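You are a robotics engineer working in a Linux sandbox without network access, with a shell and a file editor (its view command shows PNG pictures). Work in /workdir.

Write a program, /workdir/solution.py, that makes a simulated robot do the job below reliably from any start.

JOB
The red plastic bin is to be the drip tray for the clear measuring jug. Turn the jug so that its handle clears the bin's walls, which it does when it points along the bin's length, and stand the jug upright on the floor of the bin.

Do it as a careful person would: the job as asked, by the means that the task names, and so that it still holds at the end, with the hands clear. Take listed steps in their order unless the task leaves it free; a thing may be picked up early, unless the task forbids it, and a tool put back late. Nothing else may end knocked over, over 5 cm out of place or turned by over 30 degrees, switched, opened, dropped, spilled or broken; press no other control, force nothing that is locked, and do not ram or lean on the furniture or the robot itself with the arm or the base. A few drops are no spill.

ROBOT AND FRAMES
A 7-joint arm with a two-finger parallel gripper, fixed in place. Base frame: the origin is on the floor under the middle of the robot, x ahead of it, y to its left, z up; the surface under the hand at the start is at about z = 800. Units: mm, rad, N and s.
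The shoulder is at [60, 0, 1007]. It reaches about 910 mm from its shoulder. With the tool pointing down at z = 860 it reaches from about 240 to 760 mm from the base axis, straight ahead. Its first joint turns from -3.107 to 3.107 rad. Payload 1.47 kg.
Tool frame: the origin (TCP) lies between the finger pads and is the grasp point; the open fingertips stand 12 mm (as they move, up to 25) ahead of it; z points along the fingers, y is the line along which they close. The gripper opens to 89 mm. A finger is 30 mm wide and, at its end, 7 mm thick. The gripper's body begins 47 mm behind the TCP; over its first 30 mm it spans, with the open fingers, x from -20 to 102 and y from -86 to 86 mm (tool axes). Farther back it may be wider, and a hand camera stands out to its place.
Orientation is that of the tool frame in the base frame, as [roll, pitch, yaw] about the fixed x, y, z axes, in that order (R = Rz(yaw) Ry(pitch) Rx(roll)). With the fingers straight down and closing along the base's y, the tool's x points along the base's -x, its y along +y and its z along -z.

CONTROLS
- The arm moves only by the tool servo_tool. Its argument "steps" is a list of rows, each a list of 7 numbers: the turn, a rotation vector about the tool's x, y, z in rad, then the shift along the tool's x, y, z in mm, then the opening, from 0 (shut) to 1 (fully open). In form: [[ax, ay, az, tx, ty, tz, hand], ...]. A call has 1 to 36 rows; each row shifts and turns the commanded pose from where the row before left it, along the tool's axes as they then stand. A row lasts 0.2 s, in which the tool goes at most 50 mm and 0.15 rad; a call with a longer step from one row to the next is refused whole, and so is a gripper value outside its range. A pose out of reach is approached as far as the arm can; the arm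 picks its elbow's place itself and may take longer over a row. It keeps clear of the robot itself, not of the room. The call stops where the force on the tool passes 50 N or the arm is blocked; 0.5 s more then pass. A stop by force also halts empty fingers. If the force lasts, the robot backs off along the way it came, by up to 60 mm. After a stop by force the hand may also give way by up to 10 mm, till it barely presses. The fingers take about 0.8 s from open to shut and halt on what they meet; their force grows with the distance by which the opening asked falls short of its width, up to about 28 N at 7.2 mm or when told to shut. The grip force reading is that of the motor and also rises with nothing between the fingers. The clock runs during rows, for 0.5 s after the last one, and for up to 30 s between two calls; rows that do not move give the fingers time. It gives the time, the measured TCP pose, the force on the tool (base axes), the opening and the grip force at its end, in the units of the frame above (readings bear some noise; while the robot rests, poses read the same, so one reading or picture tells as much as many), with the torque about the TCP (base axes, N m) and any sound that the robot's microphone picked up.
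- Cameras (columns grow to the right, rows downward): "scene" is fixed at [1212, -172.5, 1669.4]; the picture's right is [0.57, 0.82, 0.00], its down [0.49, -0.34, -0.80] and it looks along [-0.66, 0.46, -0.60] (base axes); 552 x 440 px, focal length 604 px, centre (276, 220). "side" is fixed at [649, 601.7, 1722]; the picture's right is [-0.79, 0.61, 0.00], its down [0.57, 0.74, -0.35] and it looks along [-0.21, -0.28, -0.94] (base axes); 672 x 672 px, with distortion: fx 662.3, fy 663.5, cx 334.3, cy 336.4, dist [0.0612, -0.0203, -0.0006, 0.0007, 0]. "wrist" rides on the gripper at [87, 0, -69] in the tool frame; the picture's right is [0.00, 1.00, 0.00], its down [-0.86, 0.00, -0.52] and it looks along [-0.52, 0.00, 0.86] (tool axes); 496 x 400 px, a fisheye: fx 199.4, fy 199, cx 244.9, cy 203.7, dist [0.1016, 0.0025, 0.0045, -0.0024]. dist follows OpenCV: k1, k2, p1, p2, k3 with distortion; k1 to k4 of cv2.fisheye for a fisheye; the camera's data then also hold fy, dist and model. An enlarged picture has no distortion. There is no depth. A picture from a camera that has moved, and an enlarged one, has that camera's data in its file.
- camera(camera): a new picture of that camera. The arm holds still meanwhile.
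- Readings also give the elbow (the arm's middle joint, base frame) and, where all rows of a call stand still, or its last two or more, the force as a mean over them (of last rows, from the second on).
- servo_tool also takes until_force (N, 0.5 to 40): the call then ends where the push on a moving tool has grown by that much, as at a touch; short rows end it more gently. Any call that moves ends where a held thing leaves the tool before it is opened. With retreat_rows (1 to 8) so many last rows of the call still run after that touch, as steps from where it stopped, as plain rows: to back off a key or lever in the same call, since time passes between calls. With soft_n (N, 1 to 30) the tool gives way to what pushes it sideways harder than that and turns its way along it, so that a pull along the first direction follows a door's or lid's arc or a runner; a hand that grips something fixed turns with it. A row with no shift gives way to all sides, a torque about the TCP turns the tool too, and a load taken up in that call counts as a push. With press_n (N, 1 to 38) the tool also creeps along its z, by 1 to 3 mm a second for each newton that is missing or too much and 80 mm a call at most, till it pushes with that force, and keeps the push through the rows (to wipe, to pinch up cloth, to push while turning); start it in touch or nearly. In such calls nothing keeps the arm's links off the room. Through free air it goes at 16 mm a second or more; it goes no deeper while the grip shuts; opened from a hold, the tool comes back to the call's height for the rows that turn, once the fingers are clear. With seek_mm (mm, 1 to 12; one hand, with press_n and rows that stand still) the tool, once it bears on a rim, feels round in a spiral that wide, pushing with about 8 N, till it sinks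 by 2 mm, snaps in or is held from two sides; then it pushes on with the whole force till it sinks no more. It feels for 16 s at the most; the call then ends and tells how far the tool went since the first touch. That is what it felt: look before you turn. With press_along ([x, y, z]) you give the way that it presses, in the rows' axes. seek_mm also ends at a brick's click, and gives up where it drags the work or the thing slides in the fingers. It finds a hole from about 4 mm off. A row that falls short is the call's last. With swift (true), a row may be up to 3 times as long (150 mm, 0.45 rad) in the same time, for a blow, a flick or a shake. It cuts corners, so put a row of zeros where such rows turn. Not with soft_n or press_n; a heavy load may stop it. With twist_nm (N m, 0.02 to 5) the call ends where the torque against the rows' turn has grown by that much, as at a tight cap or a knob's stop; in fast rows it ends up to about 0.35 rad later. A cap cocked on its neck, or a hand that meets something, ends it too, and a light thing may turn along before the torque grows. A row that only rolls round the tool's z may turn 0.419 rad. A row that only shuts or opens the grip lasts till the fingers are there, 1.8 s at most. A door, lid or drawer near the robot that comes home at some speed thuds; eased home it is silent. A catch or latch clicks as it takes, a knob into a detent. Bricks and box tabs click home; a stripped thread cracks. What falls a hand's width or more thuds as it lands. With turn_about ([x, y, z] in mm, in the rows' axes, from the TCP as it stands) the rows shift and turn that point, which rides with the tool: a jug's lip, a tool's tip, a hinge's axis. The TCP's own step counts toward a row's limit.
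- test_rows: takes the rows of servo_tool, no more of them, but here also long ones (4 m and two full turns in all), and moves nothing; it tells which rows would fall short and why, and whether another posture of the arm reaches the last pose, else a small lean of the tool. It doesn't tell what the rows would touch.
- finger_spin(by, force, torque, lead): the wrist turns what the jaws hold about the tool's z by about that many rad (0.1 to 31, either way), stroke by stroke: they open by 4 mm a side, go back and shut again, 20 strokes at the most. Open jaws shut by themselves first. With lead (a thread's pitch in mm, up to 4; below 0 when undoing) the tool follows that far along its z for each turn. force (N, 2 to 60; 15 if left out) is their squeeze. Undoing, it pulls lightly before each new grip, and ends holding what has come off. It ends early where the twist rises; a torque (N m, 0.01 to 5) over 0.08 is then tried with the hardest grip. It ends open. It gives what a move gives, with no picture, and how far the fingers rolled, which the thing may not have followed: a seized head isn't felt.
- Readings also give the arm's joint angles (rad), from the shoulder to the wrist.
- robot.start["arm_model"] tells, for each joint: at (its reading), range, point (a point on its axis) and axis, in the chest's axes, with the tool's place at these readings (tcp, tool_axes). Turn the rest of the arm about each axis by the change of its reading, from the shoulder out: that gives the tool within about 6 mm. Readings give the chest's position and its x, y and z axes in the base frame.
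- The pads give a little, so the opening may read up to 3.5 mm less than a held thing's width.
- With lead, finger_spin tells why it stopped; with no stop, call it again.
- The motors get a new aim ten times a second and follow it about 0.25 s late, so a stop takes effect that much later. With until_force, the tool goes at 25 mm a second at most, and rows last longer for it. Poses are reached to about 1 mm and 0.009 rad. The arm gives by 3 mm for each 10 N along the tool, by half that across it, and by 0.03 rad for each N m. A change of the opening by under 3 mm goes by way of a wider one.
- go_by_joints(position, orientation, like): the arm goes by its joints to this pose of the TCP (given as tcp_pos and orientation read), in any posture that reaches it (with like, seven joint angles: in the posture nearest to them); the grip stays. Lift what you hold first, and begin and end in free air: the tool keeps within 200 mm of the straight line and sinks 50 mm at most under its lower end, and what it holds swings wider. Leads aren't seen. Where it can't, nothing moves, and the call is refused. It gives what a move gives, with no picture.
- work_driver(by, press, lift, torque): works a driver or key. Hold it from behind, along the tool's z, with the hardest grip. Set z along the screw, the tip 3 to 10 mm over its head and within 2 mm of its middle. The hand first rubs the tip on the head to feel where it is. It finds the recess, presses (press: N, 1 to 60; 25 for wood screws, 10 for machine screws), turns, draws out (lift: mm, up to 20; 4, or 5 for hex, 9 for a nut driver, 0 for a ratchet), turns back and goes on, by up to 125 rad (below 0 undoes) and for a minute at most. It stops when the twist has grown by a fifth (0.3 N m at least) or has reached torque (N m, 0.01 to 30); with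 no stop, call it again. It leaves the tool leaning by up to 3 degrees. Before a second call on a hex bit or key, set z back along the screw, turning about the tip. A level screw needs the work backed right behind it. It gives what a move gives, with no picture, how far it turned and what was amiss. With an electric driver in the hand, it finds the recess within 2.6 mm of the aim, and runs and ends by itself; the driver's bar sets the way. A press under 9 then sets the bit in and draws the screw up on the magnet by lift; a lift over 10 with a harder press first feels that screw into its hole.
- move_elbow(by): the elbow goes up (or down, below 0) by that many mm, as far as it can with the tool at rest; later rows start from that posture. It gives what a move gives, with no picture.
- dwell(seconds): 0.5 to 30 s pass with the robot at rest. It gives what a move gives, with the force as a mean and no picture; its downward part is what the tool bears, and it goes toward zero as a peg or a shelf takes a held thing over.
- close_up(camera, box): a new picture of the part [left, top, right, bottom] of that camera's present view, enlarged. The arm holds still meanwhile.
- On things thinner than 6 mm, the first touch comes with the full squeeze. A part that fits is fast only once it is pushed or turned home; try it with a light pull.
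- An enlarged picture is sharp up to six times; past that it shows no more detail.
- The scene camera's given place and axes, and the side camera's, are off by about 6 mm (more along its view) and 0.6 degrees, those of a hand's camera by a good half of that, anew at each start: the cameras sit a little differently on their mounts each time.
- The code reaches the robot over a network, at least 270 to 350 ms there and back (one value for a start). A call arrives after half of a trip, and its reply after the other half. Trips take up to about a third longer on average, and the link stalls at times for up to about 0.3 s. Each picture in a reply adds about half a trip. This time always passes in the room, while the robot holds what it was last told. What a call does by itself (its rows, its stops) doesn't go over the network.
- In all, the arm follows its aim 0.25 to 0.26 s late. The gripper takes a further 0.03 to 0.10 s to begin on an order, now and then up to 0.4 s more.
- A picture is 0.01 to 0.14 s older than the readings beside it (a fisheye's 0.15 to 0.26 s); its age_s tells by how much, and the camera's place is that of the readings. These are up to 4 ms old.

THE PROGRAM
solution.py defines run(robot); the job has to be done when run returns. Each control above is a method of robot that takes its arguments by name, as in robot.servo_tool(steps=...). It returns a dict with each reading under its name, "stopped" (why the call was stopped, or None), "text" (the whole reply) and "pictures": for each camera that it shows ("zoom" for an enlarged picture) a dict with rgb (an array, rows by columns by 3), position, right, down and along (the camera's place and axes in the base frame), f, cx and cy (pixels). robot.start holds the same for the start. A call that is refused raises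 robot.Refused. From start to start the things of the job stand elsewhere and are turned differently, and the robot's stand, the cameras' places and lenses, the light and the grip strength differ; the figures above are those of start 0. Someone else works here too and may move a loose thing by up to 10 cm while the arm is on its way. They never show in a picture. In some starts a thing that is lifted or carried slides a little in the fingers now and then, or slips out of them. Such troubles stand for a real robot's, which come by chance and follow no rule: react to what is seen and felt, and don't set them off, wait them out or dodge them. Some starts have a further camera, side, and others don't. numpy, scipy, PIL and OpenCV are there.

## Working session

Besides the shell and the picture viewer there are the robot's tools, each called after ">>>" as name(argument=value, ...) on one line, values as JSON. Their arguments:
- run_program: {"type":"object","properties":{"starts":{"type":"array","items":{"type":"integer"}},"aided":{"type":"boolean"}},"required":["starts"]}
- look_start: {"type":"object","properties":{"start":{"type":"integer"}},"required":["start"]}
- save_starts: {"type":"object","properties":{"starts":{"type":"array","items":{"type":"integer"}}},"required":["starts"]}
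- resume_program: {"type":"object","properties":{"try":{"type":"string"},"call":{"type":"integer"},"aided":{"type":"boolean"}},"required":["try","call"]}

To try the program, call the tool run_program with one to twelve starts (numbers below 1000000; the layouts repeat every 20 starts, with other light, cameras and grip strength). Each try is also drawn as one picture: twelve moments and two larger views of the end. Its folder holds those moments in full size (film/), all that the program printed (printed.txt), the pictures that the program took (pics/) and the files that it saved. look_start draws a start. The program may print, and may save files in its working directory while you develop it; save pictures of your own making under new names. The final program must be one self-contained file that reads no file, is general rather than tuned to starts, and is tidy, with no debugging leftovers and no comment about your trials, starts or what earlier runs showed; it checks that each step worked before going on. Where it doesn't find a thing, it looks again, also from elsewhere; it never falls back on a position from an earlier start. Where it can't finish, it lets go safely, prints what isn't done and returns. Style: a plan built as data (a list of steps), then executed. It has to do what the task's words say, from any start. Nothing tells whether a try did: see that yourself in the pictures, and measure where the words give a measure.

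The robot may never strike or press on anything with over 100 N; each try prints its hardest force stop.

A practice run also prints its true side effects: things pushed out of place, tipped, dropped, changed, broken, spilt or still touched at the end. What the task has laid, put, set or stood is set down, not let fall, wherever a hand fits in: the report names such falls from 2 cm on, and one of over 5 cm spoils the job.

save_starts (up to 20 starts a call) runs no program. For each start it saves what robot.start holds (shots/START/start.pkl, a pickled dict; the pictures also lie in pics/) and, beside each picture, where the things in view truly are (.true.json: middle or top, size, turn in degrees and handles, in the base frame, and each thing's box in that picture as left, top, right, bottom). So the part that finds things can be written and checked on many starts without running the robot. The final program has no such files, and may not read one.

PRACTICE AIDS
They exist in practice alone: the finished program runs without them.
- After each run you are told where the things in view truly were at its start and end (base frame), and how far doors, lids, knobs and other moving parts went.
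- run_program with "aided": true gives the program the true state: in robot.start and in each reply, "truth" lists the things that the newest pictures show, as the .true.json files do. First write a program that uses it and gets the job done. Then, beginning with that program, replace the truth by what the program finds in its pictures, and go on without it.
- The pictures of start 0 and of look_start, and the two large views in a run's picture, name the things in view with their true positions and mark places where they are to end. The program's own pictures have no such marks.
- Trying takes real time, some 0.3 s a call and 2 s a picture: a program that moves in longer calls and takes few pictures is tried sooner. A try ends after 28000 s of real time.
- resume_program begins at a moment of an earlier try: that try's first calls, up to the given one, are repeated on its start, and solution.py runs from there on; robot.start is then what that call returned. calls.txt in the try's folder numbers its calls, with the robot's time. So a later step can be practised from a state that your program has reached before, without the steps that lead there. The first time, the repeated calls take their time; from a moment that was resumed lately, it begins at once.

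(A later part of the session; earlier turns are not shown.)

View /tmp/m_scene0.png

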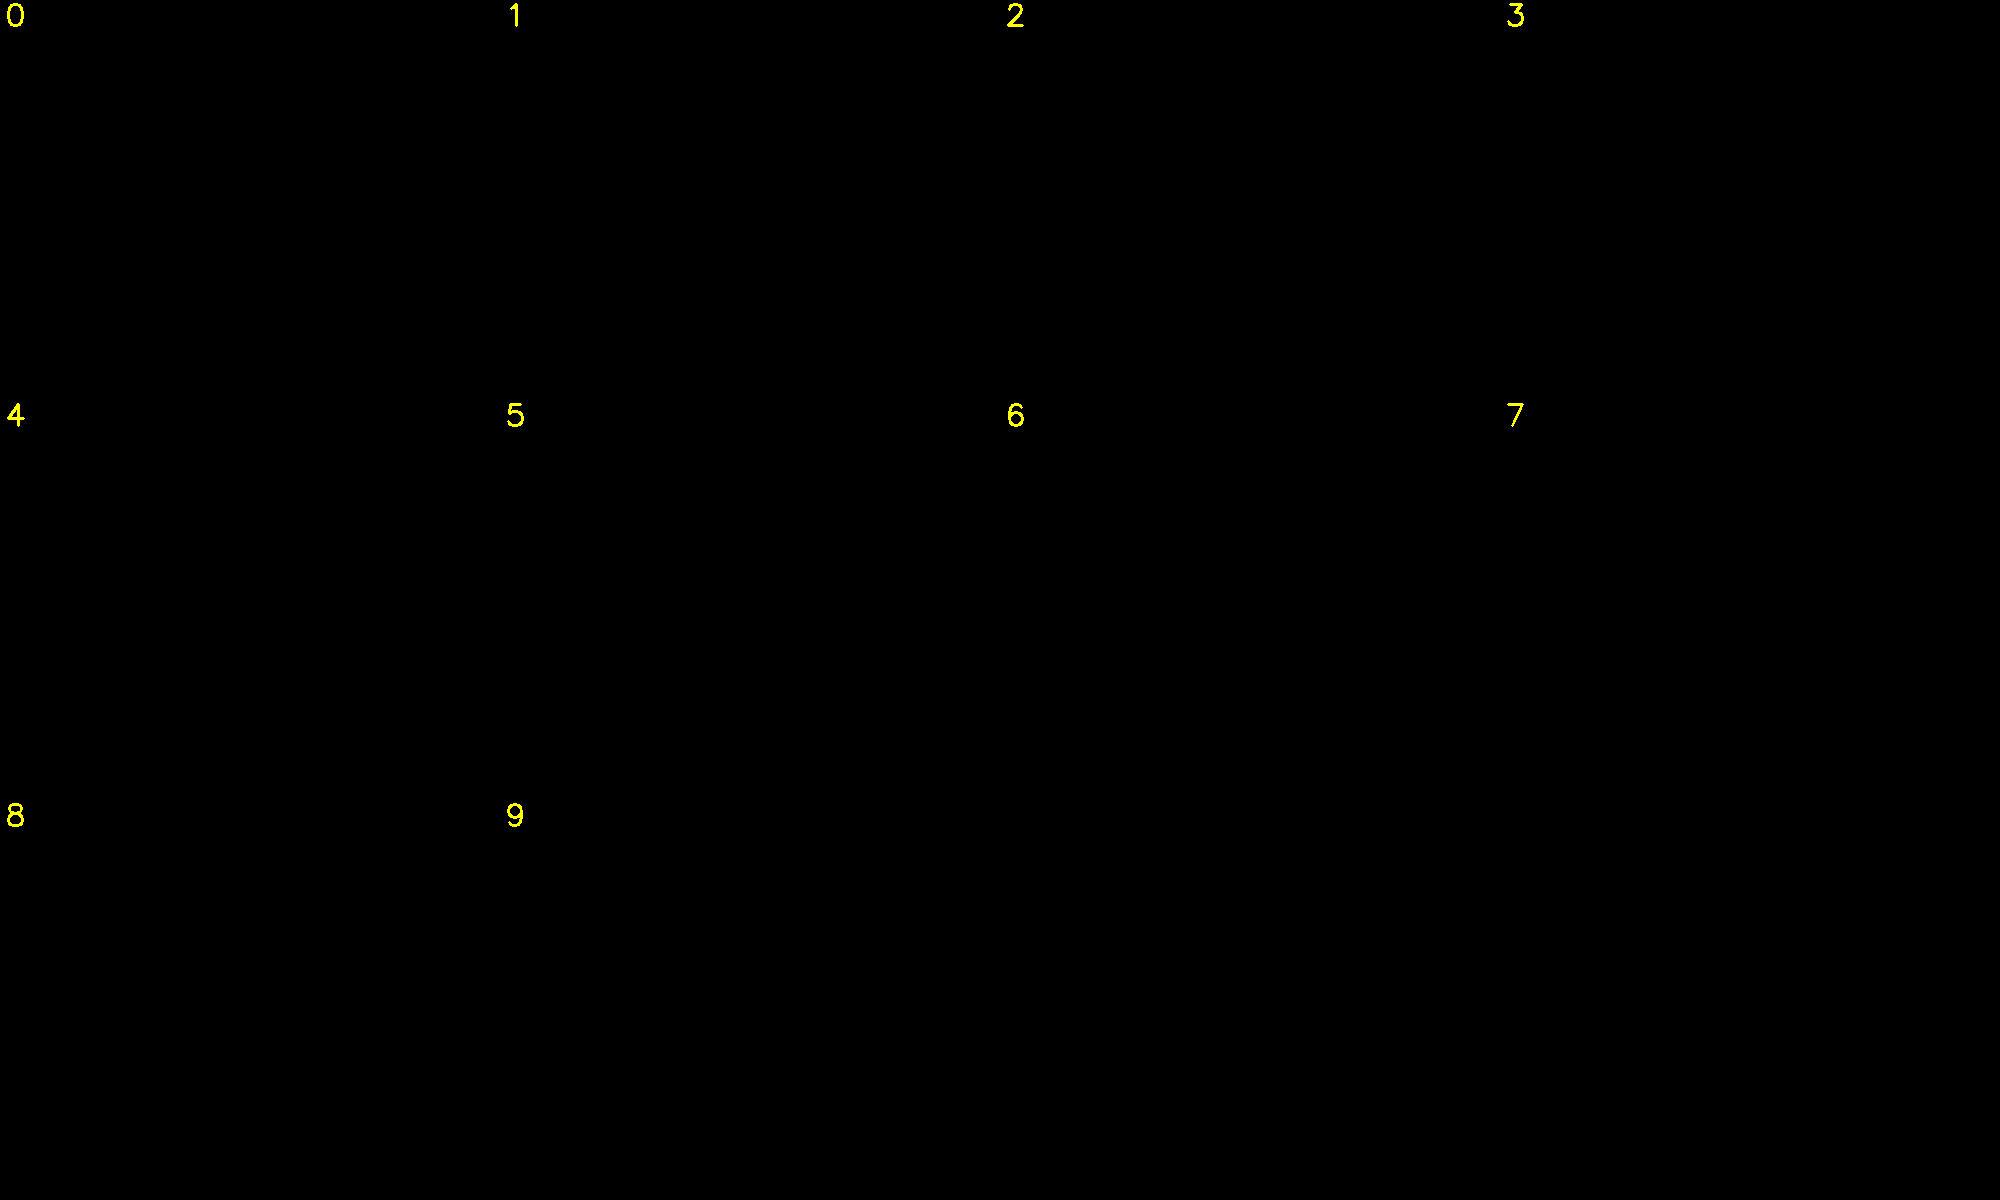

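View /tmp/m_scene1.png

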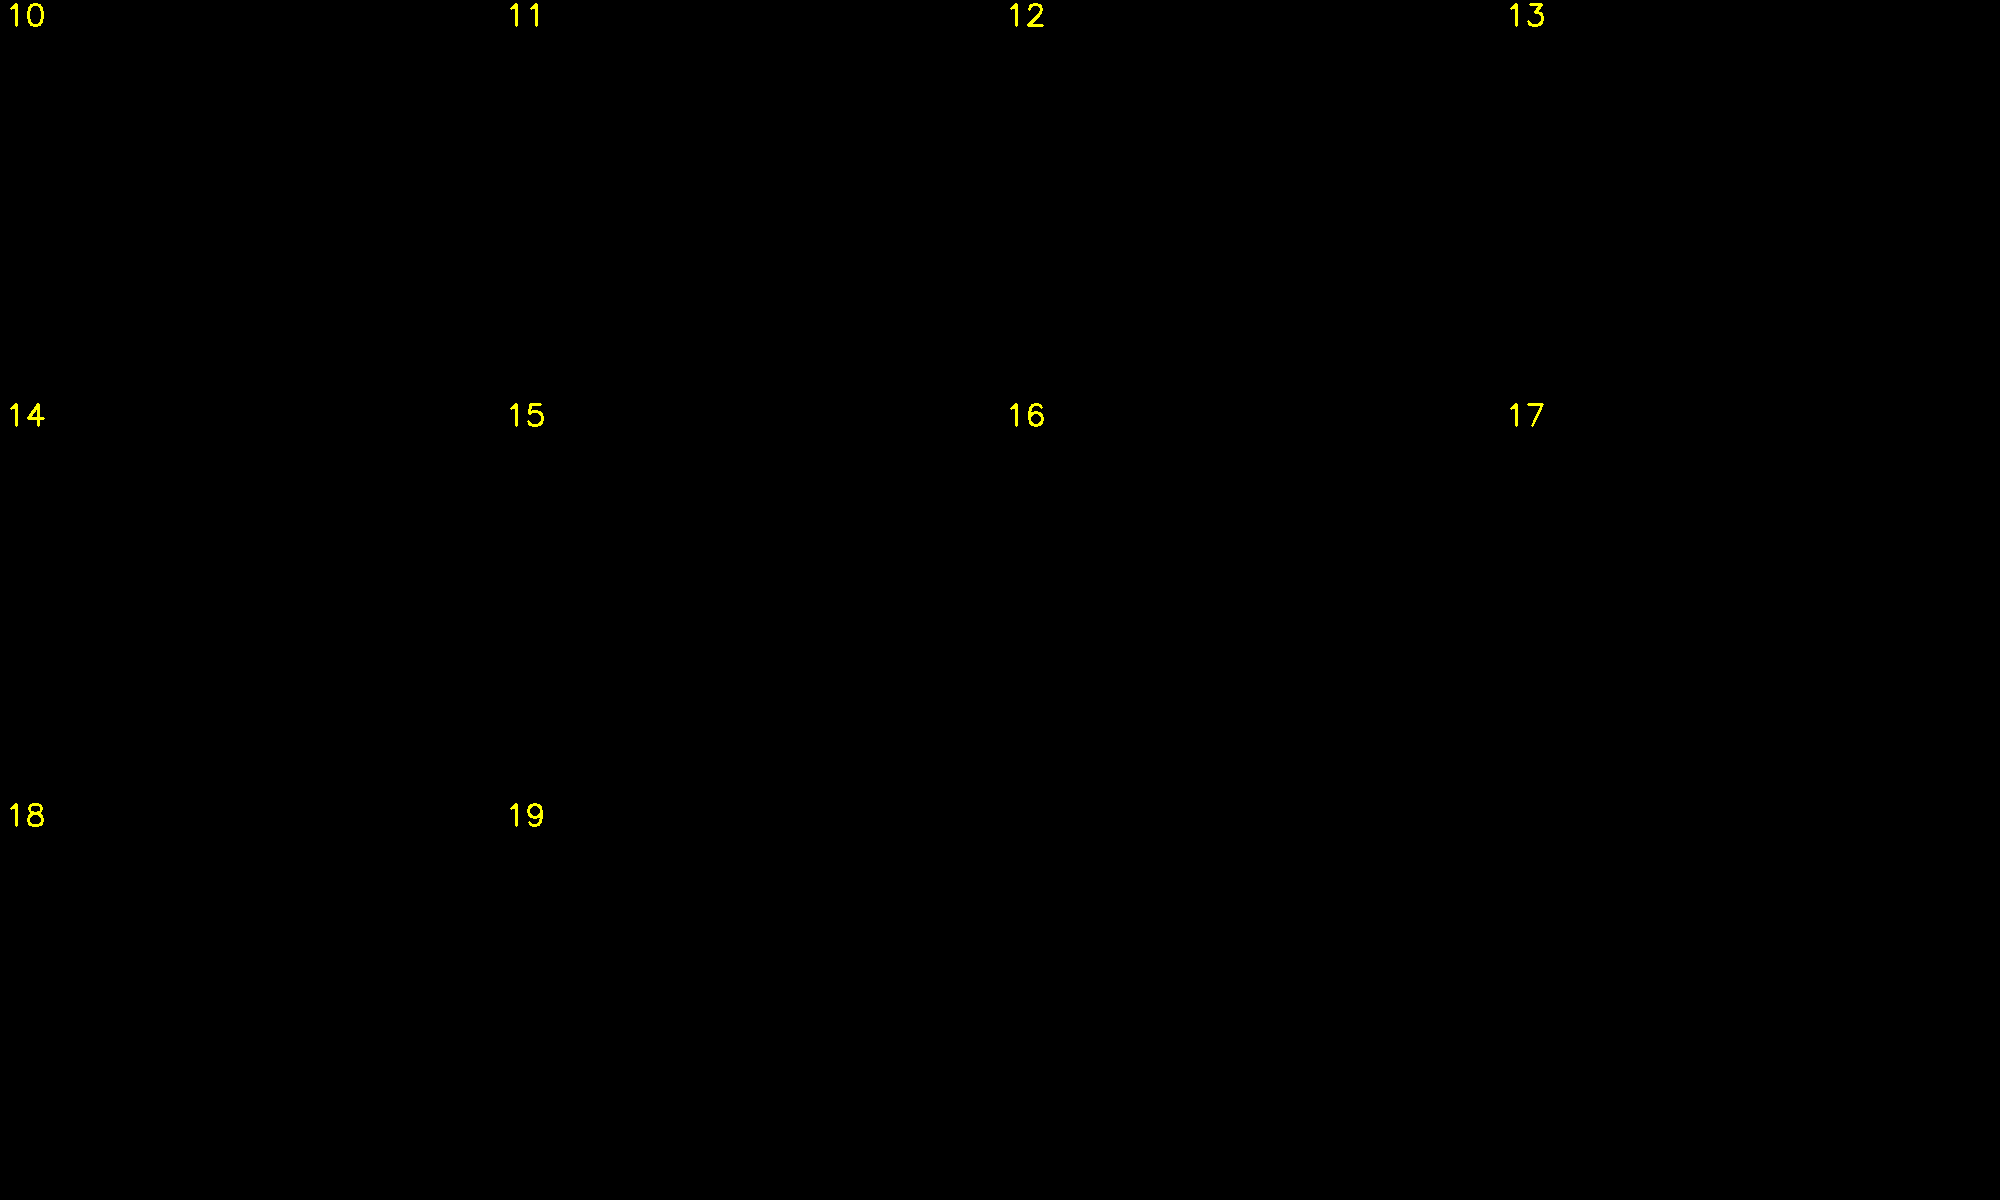

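```bash
cd /workdir; python3 -c "
import pickle,json,numpy as np,cv2
for i in range(20):
    s=pickle.load(open(f'shots/{i}/start.pkl','rb'))['pictures']
    print(i,[ (c,s[c]['position'].round().tolist(),s[c]['f'],s[c]['rgb'].shape[:2],s[c].get('model')) for c in ('scene','side') if c in s],s['wrist']['f'],s['wrist']['rgb'].shape[:2],s['wrist'].get('model'))
for c in ('scene','side','wrist'):
    ims=[]
    for i in range(20):
        s=pickle.load(open(f'shots/{i}/start.pkl','rb'))['pictures']
        im=cv2.resize(s[c]['rgb'][...,::-1],(400,320),interpolation=cv2.INTER_AREA) if c in s else np.zeros((320,400,3),np.uint8)
        im=im.copy();cv2.putText(im,str(i),(5,25),0,1,(0,255,255),2);ims.append(im)
    cv2.imwrite(f'/tmp/m_{c}.png',np.vstack([np.hstack(ims[j*5:j*5+5]) for j in range(4)]))
"; cat shots/2/pics/000_scene.true.json
```

```text
0 [('scene', [1212.0, -172.0, 1669.0], 604.4, (440, 552), None), ('side', [649.0, 602.0, 1722.0], 662.3, (672, 672), 'radial')] 199.4 (400, 496) fisheye
1 [('scene', [941.0, -156.0, 1641.0], 451.5, (440, 552), None), ('side', [648.0, -205.0, 2178.0], 838.5, (672, 672), 'radial')] 199.4 (400, 496) fisheye
2 [('scene', [174.0, 698.0, 1538.0], 588.2, (440, 552), None), ('side', [594.0, -136.0, 2064.0], 889.0, (672, 672), 'radial')] 199.4 (400, 496) fisheye
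3 [('scene', [872.0, 719.0, 1791.0], 604.4, (440, 552), None), ('side', [310.0, 330.0, 1733.0], 818.0, (672, 672), 'radial')] 199.4 (400, 496) fisheye
4 [('scene', [708.0, 836.0, 1618.0], 394.0, (440, 552), None), ('side', [460.0, 451.0, 2190.0], 804.5, (672, 672), 'radial')] 199.4 (400, 496) fisheye
5 [('scene', [961.0, -382.0, 1470.0], 533.9, (440, 552), None), ('side', [577.0, 169.0, 1833.0], 626.3, (672, 672), 'radial')] 199.4 (400, 496) fisheye
6 [('scene', [794.0, -878.0, 1696.0], 604.4, (440, 552), None), ('side', [535.0, -271.0, 1776.0], 812.9, (672, 672), 'radial')] 199.4 (400, 496) fisheye
7 [('scene', [-51.0, 660.0, 1478.0], 604.4, (440, 552), None), ('side', [-48.0, 349.0, 2024.0], 889.0, (672, 672), 'radial')] 199.4 (400, 496) fisheye
8 [('scene', [265.0, -337.0, 1477.0], 604.4, (440, 552), None), ('side', [826.0, 397.0, 2062.0], 889.0, (672, 672), 'radial')] 199.4 (400, 496) fisheye
9 [('scene', [554.0, -564.0, 1558.0], 520.3, (440, 552), None), ('side', [471.0, 374.0, 1858.0], 787.8, (672, 672), 'radial')] 199.4 (400, 496) fisheye
10 [('scene', [948.0, 83.0, 1499.0], 604.4, (440, 552), None), ('side', [250.0, 441.0, 1677.0], 889.0, (672, 672), 'radial')] 199.4 (400, 496) fisheye
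11 [('scene', [40.0, 694.0, 1642.0], 564.2, (440, 552), None), ('side', [677.0, 519.0, 1750.0], 624.6, (672, 672), 'radial')] 199.4 (400, 496) fisheye
12 [('scene', [951.0, -465.0, 1845.0], 604.4, (440, 552), None), ('side', [417.0, -197.0, 1727.0], 792.7, (672, 672), 'radial')] 199.4 (400, 496) fisheye
13 [('scene', [1022.0, -286.0, 1428.0], 478.8, (440, 552), None), ('side', [733.0, 165.0, 1840.0], 563.0, (672, 672), 'radial')] 199.4 (400, 496) fisheye
14 [('scene', [1269.0, -201.0, 1610.0], 604.4, (440, 552), None), ('side', [321.0, -37.0, 1759.0], 889.0, (672, 672), 'radial')] 199.4 (400, 496) fisheye
15 [('scene', [348.0, 839.0, 1566.0], 474.8, (440, 552), None), ('side', [658.0, 256.0, 1832.0], 668.7, (672, 672), 'radial')] 199.4 (400, 496) fisheye
16 [('scene', [1068.0, -106.0, 1447.0], 499.6, (440, 552), None), ('side', [400.0, 549.0, 1790.0], 600.0, (672, 672), 'radial')] 199.4 (400, 496) fisheye
17 [('scene', [-7.0, -594.0, 1393.0], 604.4, (440, 552), None), ('side', [763.0, -111.0, 1780.0], 716.0, (672, 672), 'radial')] 199.4 (400, 496) fisheye
18 [('scene', [1083.0, -111.0, 1398.0], 604.4, (440, 552), None), ('side', [387.0, 74.0, 1772.0], 728.2, (672, 672), 'radial')] 199.4 (400, 496) fisheye
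19 [('scene', [963.0, 38.0, 1664.0], 474.5, (440, 552), None), ('side', [484.0, 85.0, 2230.0], 786.2, (672, 672), 'radial')] 199.4 (400, 496) fisheye
{"time_s": 0.0, "things": [{"name": "measuring jug", "centre": [486.0, 11.0, 872.0], "size": [173.0, 120.0, 145.0], "yaw": -157.0, "tilt": 0, "foot_top_z": [800.0, 945.0], "handles": [[412.0, -20.0, 880.0]], "box": [233, 128, 338, 234]}, {"name": "reject bin", "top": [508.0, 347.0, 803.0], "size": [134.0, 200.0], "yaw": -7.0}, {"name": "reject bin", "centre": [508.0, 347.0, 845.0], "size": [150.0, 220.0, 90.0], "yaw": -7.0, "tilt": 0, "foot_top_z": [800.0, 890.0], "box": [65, 248, 254, 440]}, {"name": "bench scale tare button", "centre": [664.0, -20.0, 819.0], "handles": [[664.0, -20.0, 821.0]], "moves": "slides", "axis": [0.0, 0.0, -1.0], "now": -0.0, "shut_open": [0.0, 2.0], "box": [203, 164, 212, 171]}]}
```

View /tmp/m_scene.png

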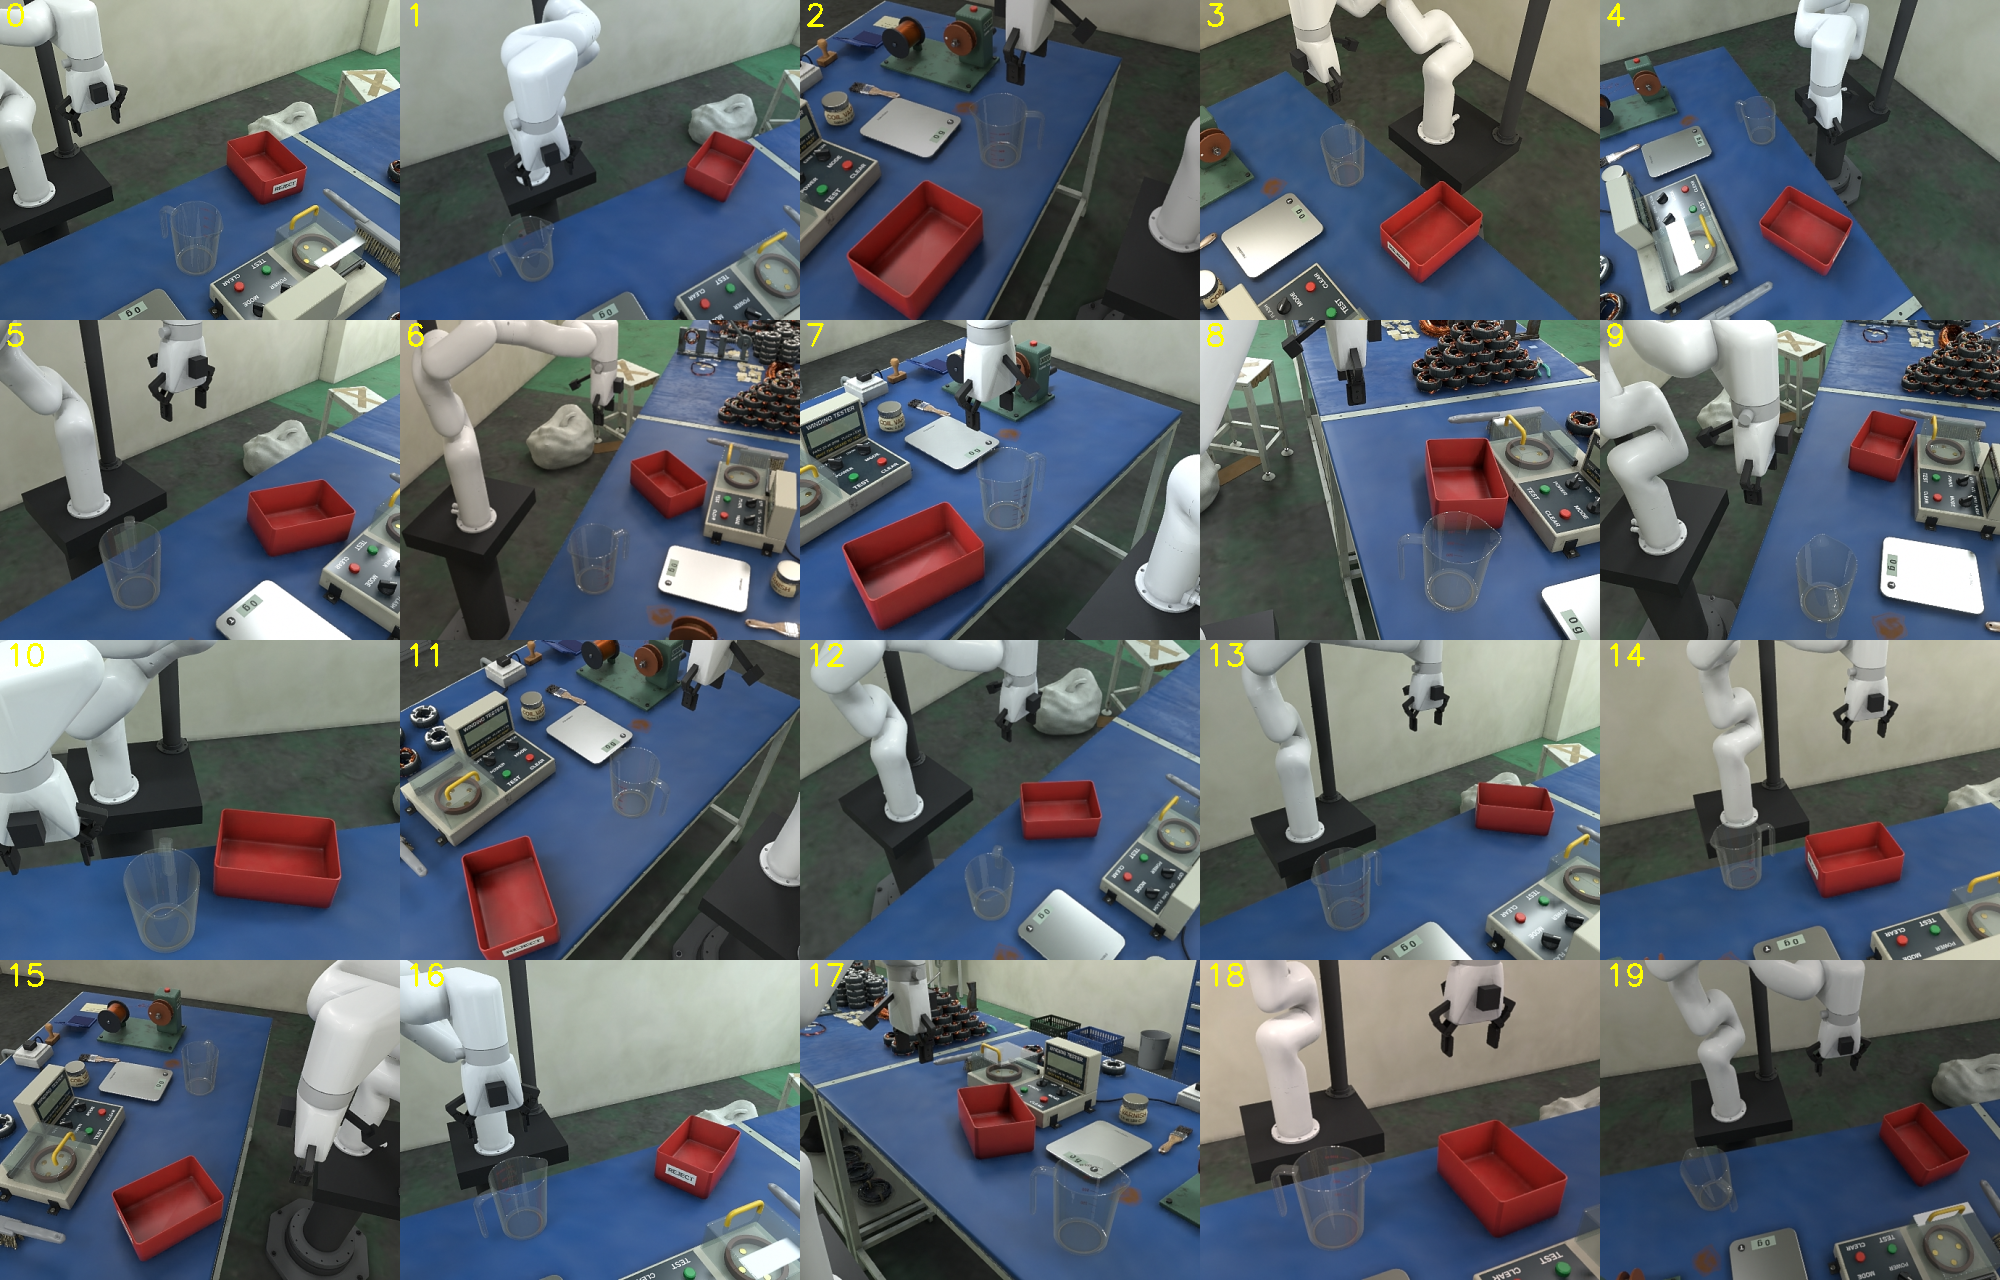

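View /tmp/m_wrist.png

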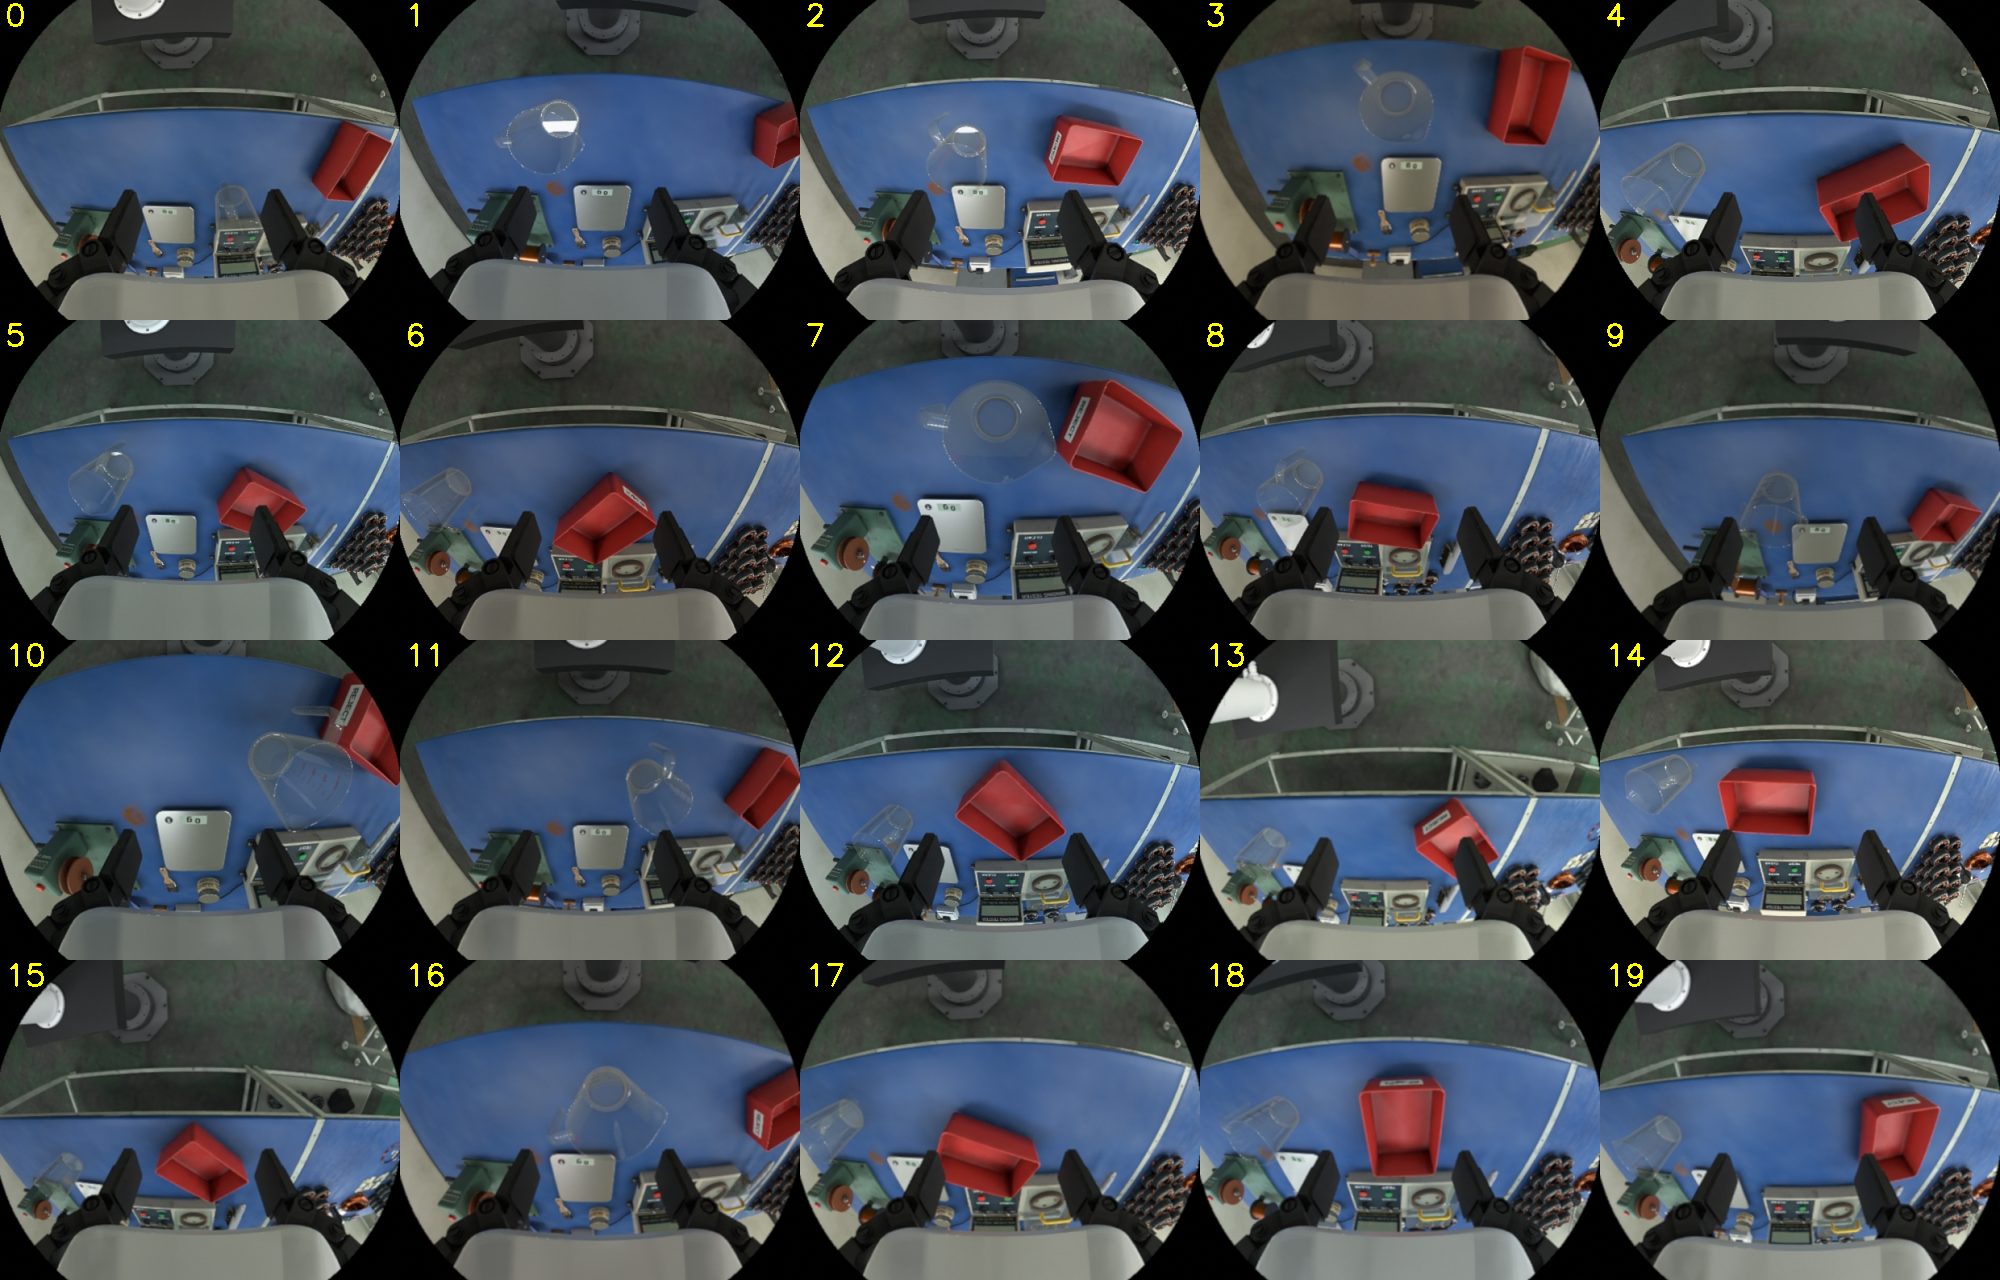

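```bash
cd /workdir; python3 -c "
import pickle,json,numpy as np,cv2
ims=[]
for i,c in [(8,'scene'),(18,'scene'),(17,'scene'),(7,'wrist'),(10,'side'),(3,'side'),(10,'wrist'),(16,'wrist')]:
    s=pickle.load(open(f'shots/{i}/start.pkl','rb'))['pictures']
    t=json.load(open(f'shots/{i}/pics/000_{c}.true.json'))['things'][0]
    l,tp,r,b=t['box'];cx,cy=(l+r)/2,(tp+b)/2;h=max(r-l,b-tp)/2+8
    M=np.array([[240/h,0,240-cx*240/h],[0,240/h,240-cy*240/h]])
    ims.append(cv2.warpAffine(s[c]['rgb'][...,::-1],M,(480,480),flags=cv2.INTER_CUBIC))
cv2.imwrite('/tmp/a.png',np.vstack([np.hstack(ims[:4]),np.hstack(ims[4:])]))
"
```

```text
(no output)
```

View /tmp/a.png

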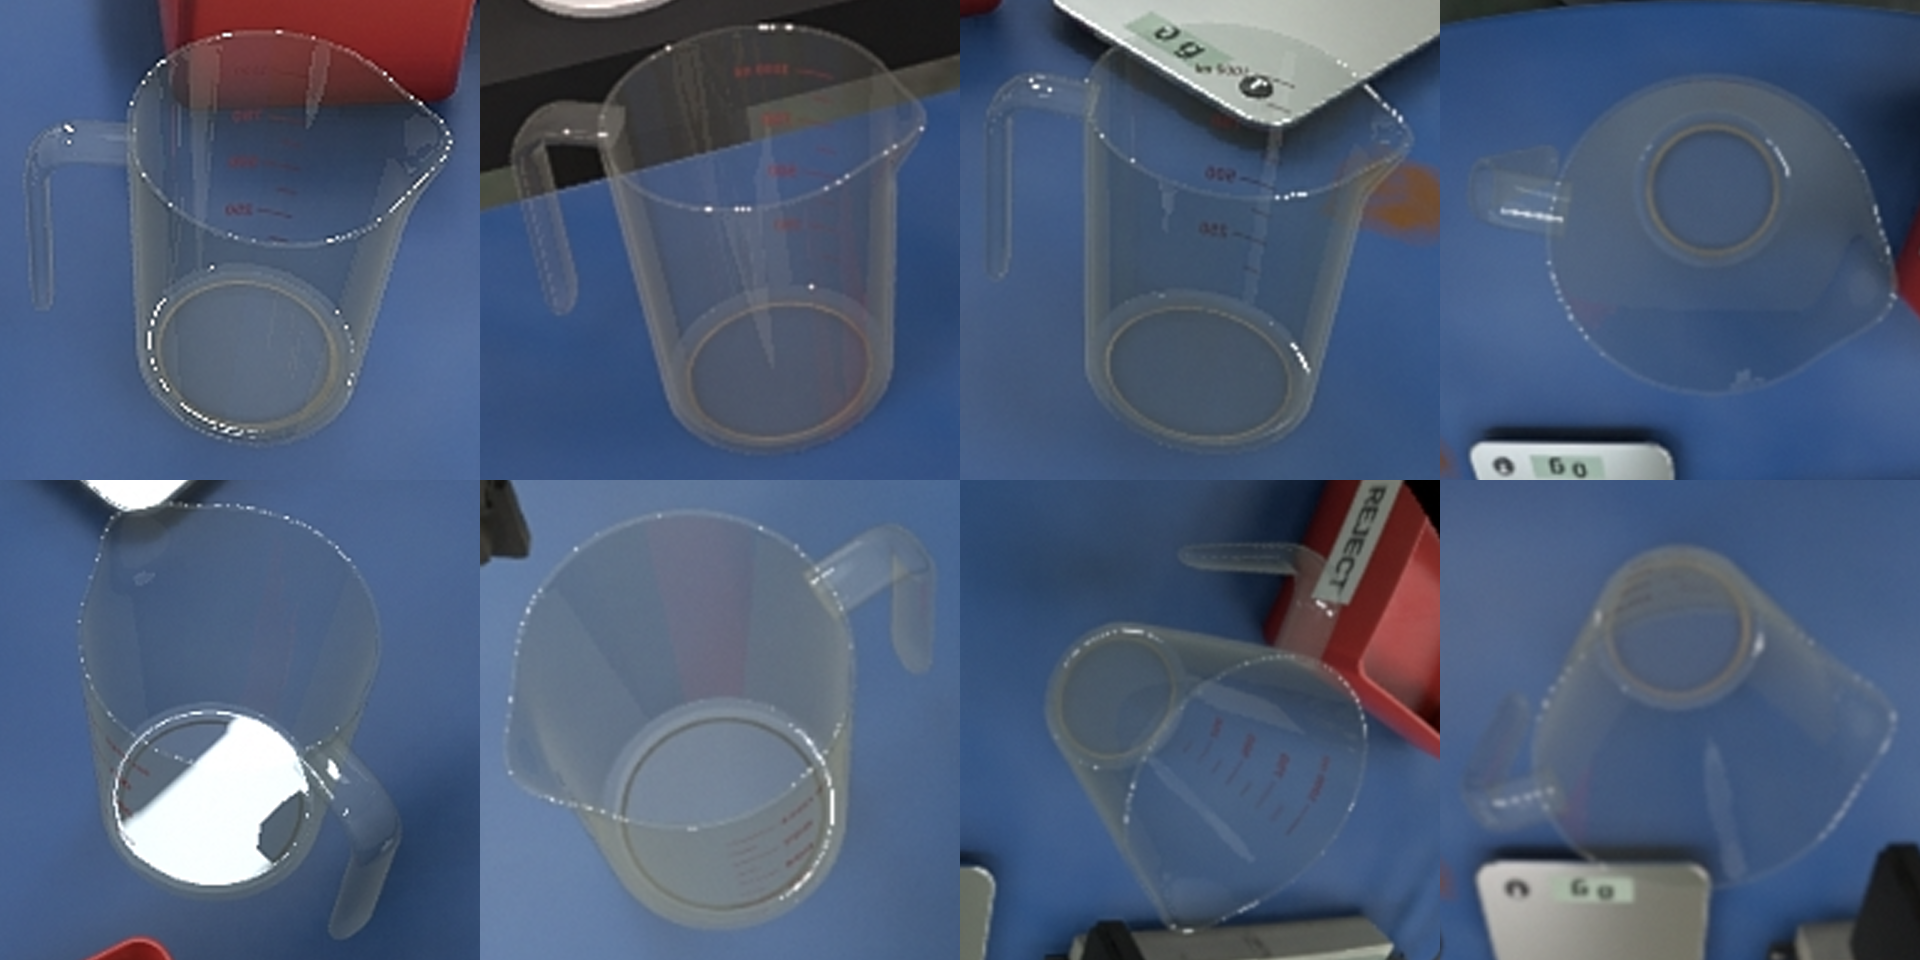

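```bash
mkdir -p /workdir/dev; cd /workdir; cat > solution.py <<'EOF'
import pickle, numpy as np
from scipy.spatial.transform import Rotation as Rot
LOG=[]
class H:
    def __init__(s,r):
        s.r=r; s.last=r.start; s.grip=1.0; s.truth=r.start.get('truth')
    def call(s,name,tag='',**k):
        o=getattr(s.r,name)(**k)
        LOG.append((name,tag,k,o))
        if 'tcp_pos' in o: s.last=o
        print(name,tag,{a:o.get(a) for a in ('time_s','tcp_pos','orientation','contact_force','wrist_torque','gripper_width','finger_force','joint angles','stopped')},list(o.get('pictures',{})))
        if o.get('truth'):
            s.truth=o['truth']
            for t in (o['truth'] if isinstance(o['truth'],list) else [o['truth']]):
                if 'jug' in str(t.get('name')): print('     ',t)
        return o
    @property
    def p(s): return np.array(s.last['tcp_pos'])
    @property
    def R(s): return Rot.from_euler('xyz',s.last['orientation'])
    def move(s,p,R,tag='',step=35,turn=0.12,rv=None,**k):
        p0,R0=s.p,s.R
        if rv is None: rv=(R*R0.inv()).as_rotvec()
        n=max(1,int(np.ceil(max(np.linalg.norm(p-p0)/step,np.linalg.norm(rv)/turn))))
        rows=[]
        for i in range(n):
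            Ri=Rot.from_rotvec(rv*i/n)*R0
            rows.append([*map(float,Ri.inv().apply(rv/n)),*map(float,Ri.inv().apply((p-p0)/n)),s.grip])
        for i in range(0,n,36):
            o=s.call('servo_tool',tag,steps=rows[i:i+36],**k)
        return o
    def hand(s,g,tag=''):
        s.grip=g
        return s.call('servo_tool',tag,steps=[[0,0,0,0,0,0,g]]*3)
def down(yaw): return Rot.from_euler('xyz',[np.pi,0,yaw])
def wrap(a): return (a+np.pi)%(2*np.pi)-np.pi
def az(p): return np.arctan2(p[1],p[0]-60)
def goto(h,p,yaw,tag='',lean=None):
    q7=h.last['joint angles'][6]
    x=h.R.apply([1,0,0]); y0=np.arctan2(x[1],x[0])
    w0=az(h.p)-y0; w0+=2*np.pi*np.round((q7-w0)/2/np.pi)
    y0=az(h.p)-w0; y1=az(p)-wrap(az(p)-yaw)
    h.move(p,None,tag,rv=np.array([0,0,y1-y0]))
def run(robot):
    try: main(robot)
    finally: pickle.dump((robot.start,LOG),open('log.pkl','wb'))
def thing(h,n):
    T=h.truth
    if isinstance(T,dict): T=T['things']
    return [t for t in T if n in t['name']][0]
def main(robot):
    h=H(robot); print(robot.start.get('truth'))
    j=thing(h,'jug'); b=thing(h,'bin')
    def jug():
        j=thing(h,'jug'); a=np.radians(j['yaw']); d=np.array([np.cos(a),np.sin(a),0])
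        return np.array(j['centre'])-d*14.5,a
    c,a=jug()
    for cam in robot.start['pictures']:
        if cam=='wrist': continue
        P=robot.start['pictures'][cam]; v=c-P['position']; z=v@P['along']
        u=P['cx']+P['f']*(v@P['right'])/z; w=P['cy']+P['f']*(v@P['down'])/z; r=P['f']*130/z
        try: h.call('close_up',cam,camera=cam,box=[int(u-r),int(w-r),int(u+r),int(w+r)])
        except robot.Refused as e: print(e)
    h.move(np.array([*h.p[:2],1100]),h.R,'up')
    yaw=az(c)+np.sign(-h.last['joint angles'][6])*1.57
    for z in (1100,1030):
        p=np.array([c[0]-60*np.cos(yaw),c[1]-60*np.sin(yaw),z])
        goto(h,p,yaw,'look'); o=h.call('camera','look',camera='wrist')
    h.call('close_up','look',camera='wrist',box=[145,20,345,220])
    c,a=jug()
    opts=[]
    for side in (1,-1):
        for yaw in (a,a+np.pi):
            opts.append((abs(wrap(az(c)-yaw)),side,yaw))
    _,side,yaw=min(opts)
    n=np.array([np.cos(a+side*np.pi/2),np.sin(a+side*np.pi/2),0])
    g=c+n*56; g[2]=915
    lean=Rot.from_rotvec(np.cross([0,0,1],n)*0.07)
    h.grip=0.6
    goto(h,np.array([*g[:2],1000]),yaw,'pre'); h.call('camera','pre',camera='wrist')
    h.move(g,lean*down(yaw),'descend',step=10,until_force=5); h.call('camera','at',camera='wrist')
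    h.call('dwell',seconds=1)
    h.hand(0,'close'); h.call('camera','closed',camera='wrist')
    h.move(g+[0,0,20],lean*down(yaw),'lift',step=10); h.call('dwell',seconds=1); h.call('camera','lift',camera='wrist')
    h.move(g+[0,0,125],lean*down(yaw),'lift',step=20); h.call('dwell',seconds=1); h.call('camera','lift',camera='wrist');h.call('camera','lift',camera='scene')
    b=thing(h,'bin'); bc=np.array(b.get('top',b.get('centre'))); ba=np.radians(b['yaw'])+np.pi/2
    _,ba=min((abs(wrap(az(bc)-(yaw+x-a))),x) for x in (ba,ba+np.pi))
    T=Rot.from_rotvec([0,0,ba-a]); c2=bc-14*np.array([np.cos(ba),np.sin(ba),0])
    g2=c2+T.apply(n*56); g2[2]=918
    goto(h,g2+[0,0,122],yaw+ba-a,'carry'); h.call('dwell',seconds=1); h.call('camera','over',camera='wrist');h.call('camera','over',camera='scene')
    h.move(g2+[0,0,20],h.R,'lower',step=10,until_force=4); h.call('camera','low',camera='wrist')
    h.move(g2+[0,0,-10],h.R,'lower',step=2,until_force=3); h.call('dwell',seconds=1);h.call('camera','down',camera='wrist')
    h.hand(0.4,'open')
    h.move(h.p+[0,0,120],h.R,'leave',step=15);h.call('camera','end',camera='wrist');h.call('camera','end',camera='scene')
EOF
```

```text
(no output)
```

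>>> run_program(starts=[0], aided=true)

```text
start 0: the program ran to its end; ended at 57 s after 38 calls; force stops 0; side effects: jug was dropped, not set down; measuring jug was let fall 6 cm into its place; picture: runs/002_start0/film.png
truly, at the start (base frame, mm): measuring jug middle [600.0, 232.0, 872.0], turned -157.0 degrees; reject bin top [464.0, 593.0, 803.0], turned 80.0 degrees
truly, at the end (base frame, mm): measuring jug middle [512.0, 457.0, 872.0], turned 177.0 degrees; reject bin top [471.0, 613.0, 803.0], turned 88.0 degrees; reject bin middle [471.0, 613.0, 845.0], turned 88.0 degrees; tester guard lid middle [802.0, 455.0, 898.0], turned to -0.0 degrees (shut 0.0, open 92.0); green test button middle [768.0, 327.0, 855.0], slid to -0.0 (shut 0.0, open 4.0); bench brush middle [800.0, 635.0, 839.0], turned 0.0 degrees; red clear button middle [768.0, 247.0, 855.0], slid to -0.0 (shut 0.0, open 4.0); tester power dial middle [838.0, 327.0, 859.0], turned to -35.0 degrees (shut -35.0, open 35.0); tester mode dial middle [838.0, 247.0, 859.0], turned to -35.0 degrees (shut -35.0, open 35.0)
truly, parts that move: red clear button slides from 0 (shut) to 4 (open) mm: -0 at the start, -0 to -0 on the way, -0 at the end; green test button slides from 0 (shut) to 4 (open) mm: -0 at the start, -0 to -0 on the way, -0 at the end; tester mode dial turns from -35 (shut) to 35 (open) degrees: -35 at the start, -35 to -35 on the way, -35 at the end; tester power dial turns from -35 (shut) to 35 (open) degrees: -35 at the start, -35 to -35 on the way, -35 at the end; bench scale tare button slides from 0 (shut) to 2 (open) mm: -0 at the start, -0 to -0 on the way, -0 at the end; tester guard lid turns from 0 (shut) to 92 (open) degrees: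 -0 at the start, -0 to -0 on the way, -0 at the end; coil former turns from 0 (shut) to 360 (open) degrees: 0 at the start, 0 to 0 on the way, 0 at the end
01, -0.02], 'gripper_width': 6.2, 'finger_force': 27.4, 'joint angles': [0.869, 1.033, -0.061, 0.407, 0.0, 1.721, 0.658], 'stopped': None} []
      {'name': 'measuring jug', 'centre': [512.0, 449.0, 940.0], 'size': [173.0, 120.0, 145.0], 'yaw': -172.0, 'tilt': 2, 'foot_top_z': [864.0, 1015.0], 'handles': [[433.0, 438.0, 945.0]]}
camera down {'time_s': None, 'tcp_pos': None, 'orientation': None, 'contact_force': None, 'wrist_torque': None, 'gripper_width': None, 'finger_force': None, 'joint angles': None, 'stopped': None} ['wrist']
      {'name': 'measuring jug', 'centre': [512.0, 449.0, 939.0], 'size': [173.0, 120.0, 145.0], 'yaw': -172.0, 'tilt': 2, 'foot_top_z': [864.0, 1015.0], 'handles': [[433.0, 438.0, 945.0]]}
servo_tool open {'time_s': 54.3, 'tcp_pos': [515.2, 504.4, 986.1], 'orientation': [3.091, -0.018, 0.182], 'contact_force': [-0.1, 0.0, 0.3], 'wrist_torque': [-0.01, -0.02, 0.01], 'gripper_width': 35.9, 'finger_force': 0.0, 'joint angles': [0.869, 1.033, -0.061, 0.407, 0.0, 1.721, 0.658], 'stopped': None} []
      {'name': 'measuring jug', 'centre': [512.0, 457.0, 872.0], 'size': [173.0, 120.0, 145.0], 'yaw': 177.0, 'tilt': 0, 'foot_top_z': [800.0, 945.0], 'handles': [[432.0, 461.0, 880.0]]}
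servo_tool leave {'time_s': 55.3, 'tcp_pos': [513.8, 502.3, 992.6], 'orientation': [3.089, -0.018, 0.182], 'contact_force': [1.0, 0.0, -0.4], 'wrist_torque': [0.01, 0.01, 0.01], 'gripper_width': 35.9, 'finger_force': 0.1, 'joint angles': [0.869, 1.021, -0.061, 0.408, 0.0, 1.73, 0.656], 'stopped': None} []
      {'name': 'measuring jug', 'centre': [512.0, 457.0, 872.0], 'size': [173.0, 120.0, 145.0], 'yaw': 177.0, 'tilt': 0, 'foot_top_z': [800.0, 945.0], 'handles': [[432.0, 461.0, 880.0]]}
camera end {'time_s': None, 'tcp_pos': None, 'orientation': None, 'contact_force': None, 'wrist_torque': None, 'gripper_width': None, 'finger_force': None, 'joint angles': None, 'stopped': None} ['wrist']
      {'name': 'measuring jug', 'centre': [512.0, 457.0, 872.0], 'size': [173.0, 120.0, 145.0], 'yaw': 177.0, 'tilt': 0, 'foot_top_z': [800.0, 945.0], 'handles': [[432.0, 461.0, 880.0]]}
camera end {'time_s': None, 'tcp_pos': None, 'orientation': None, 'contact_force': None, 'wrist_torque': None, 'gripper_width': None, 'finger_force': None, 'joint angles': None, 'stopped': None} ['scene']
      {'name': 'measuring jug', 'centre': [512.0, 457.0, 872.0], 'size': [173.0, 120.0, 145.0], 'yaw': 177.0, 'tilt': 0, 'foot_top_z': [800.0, 945.0], 'handles': [[432.0, 461.0, 880.0]]}
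```

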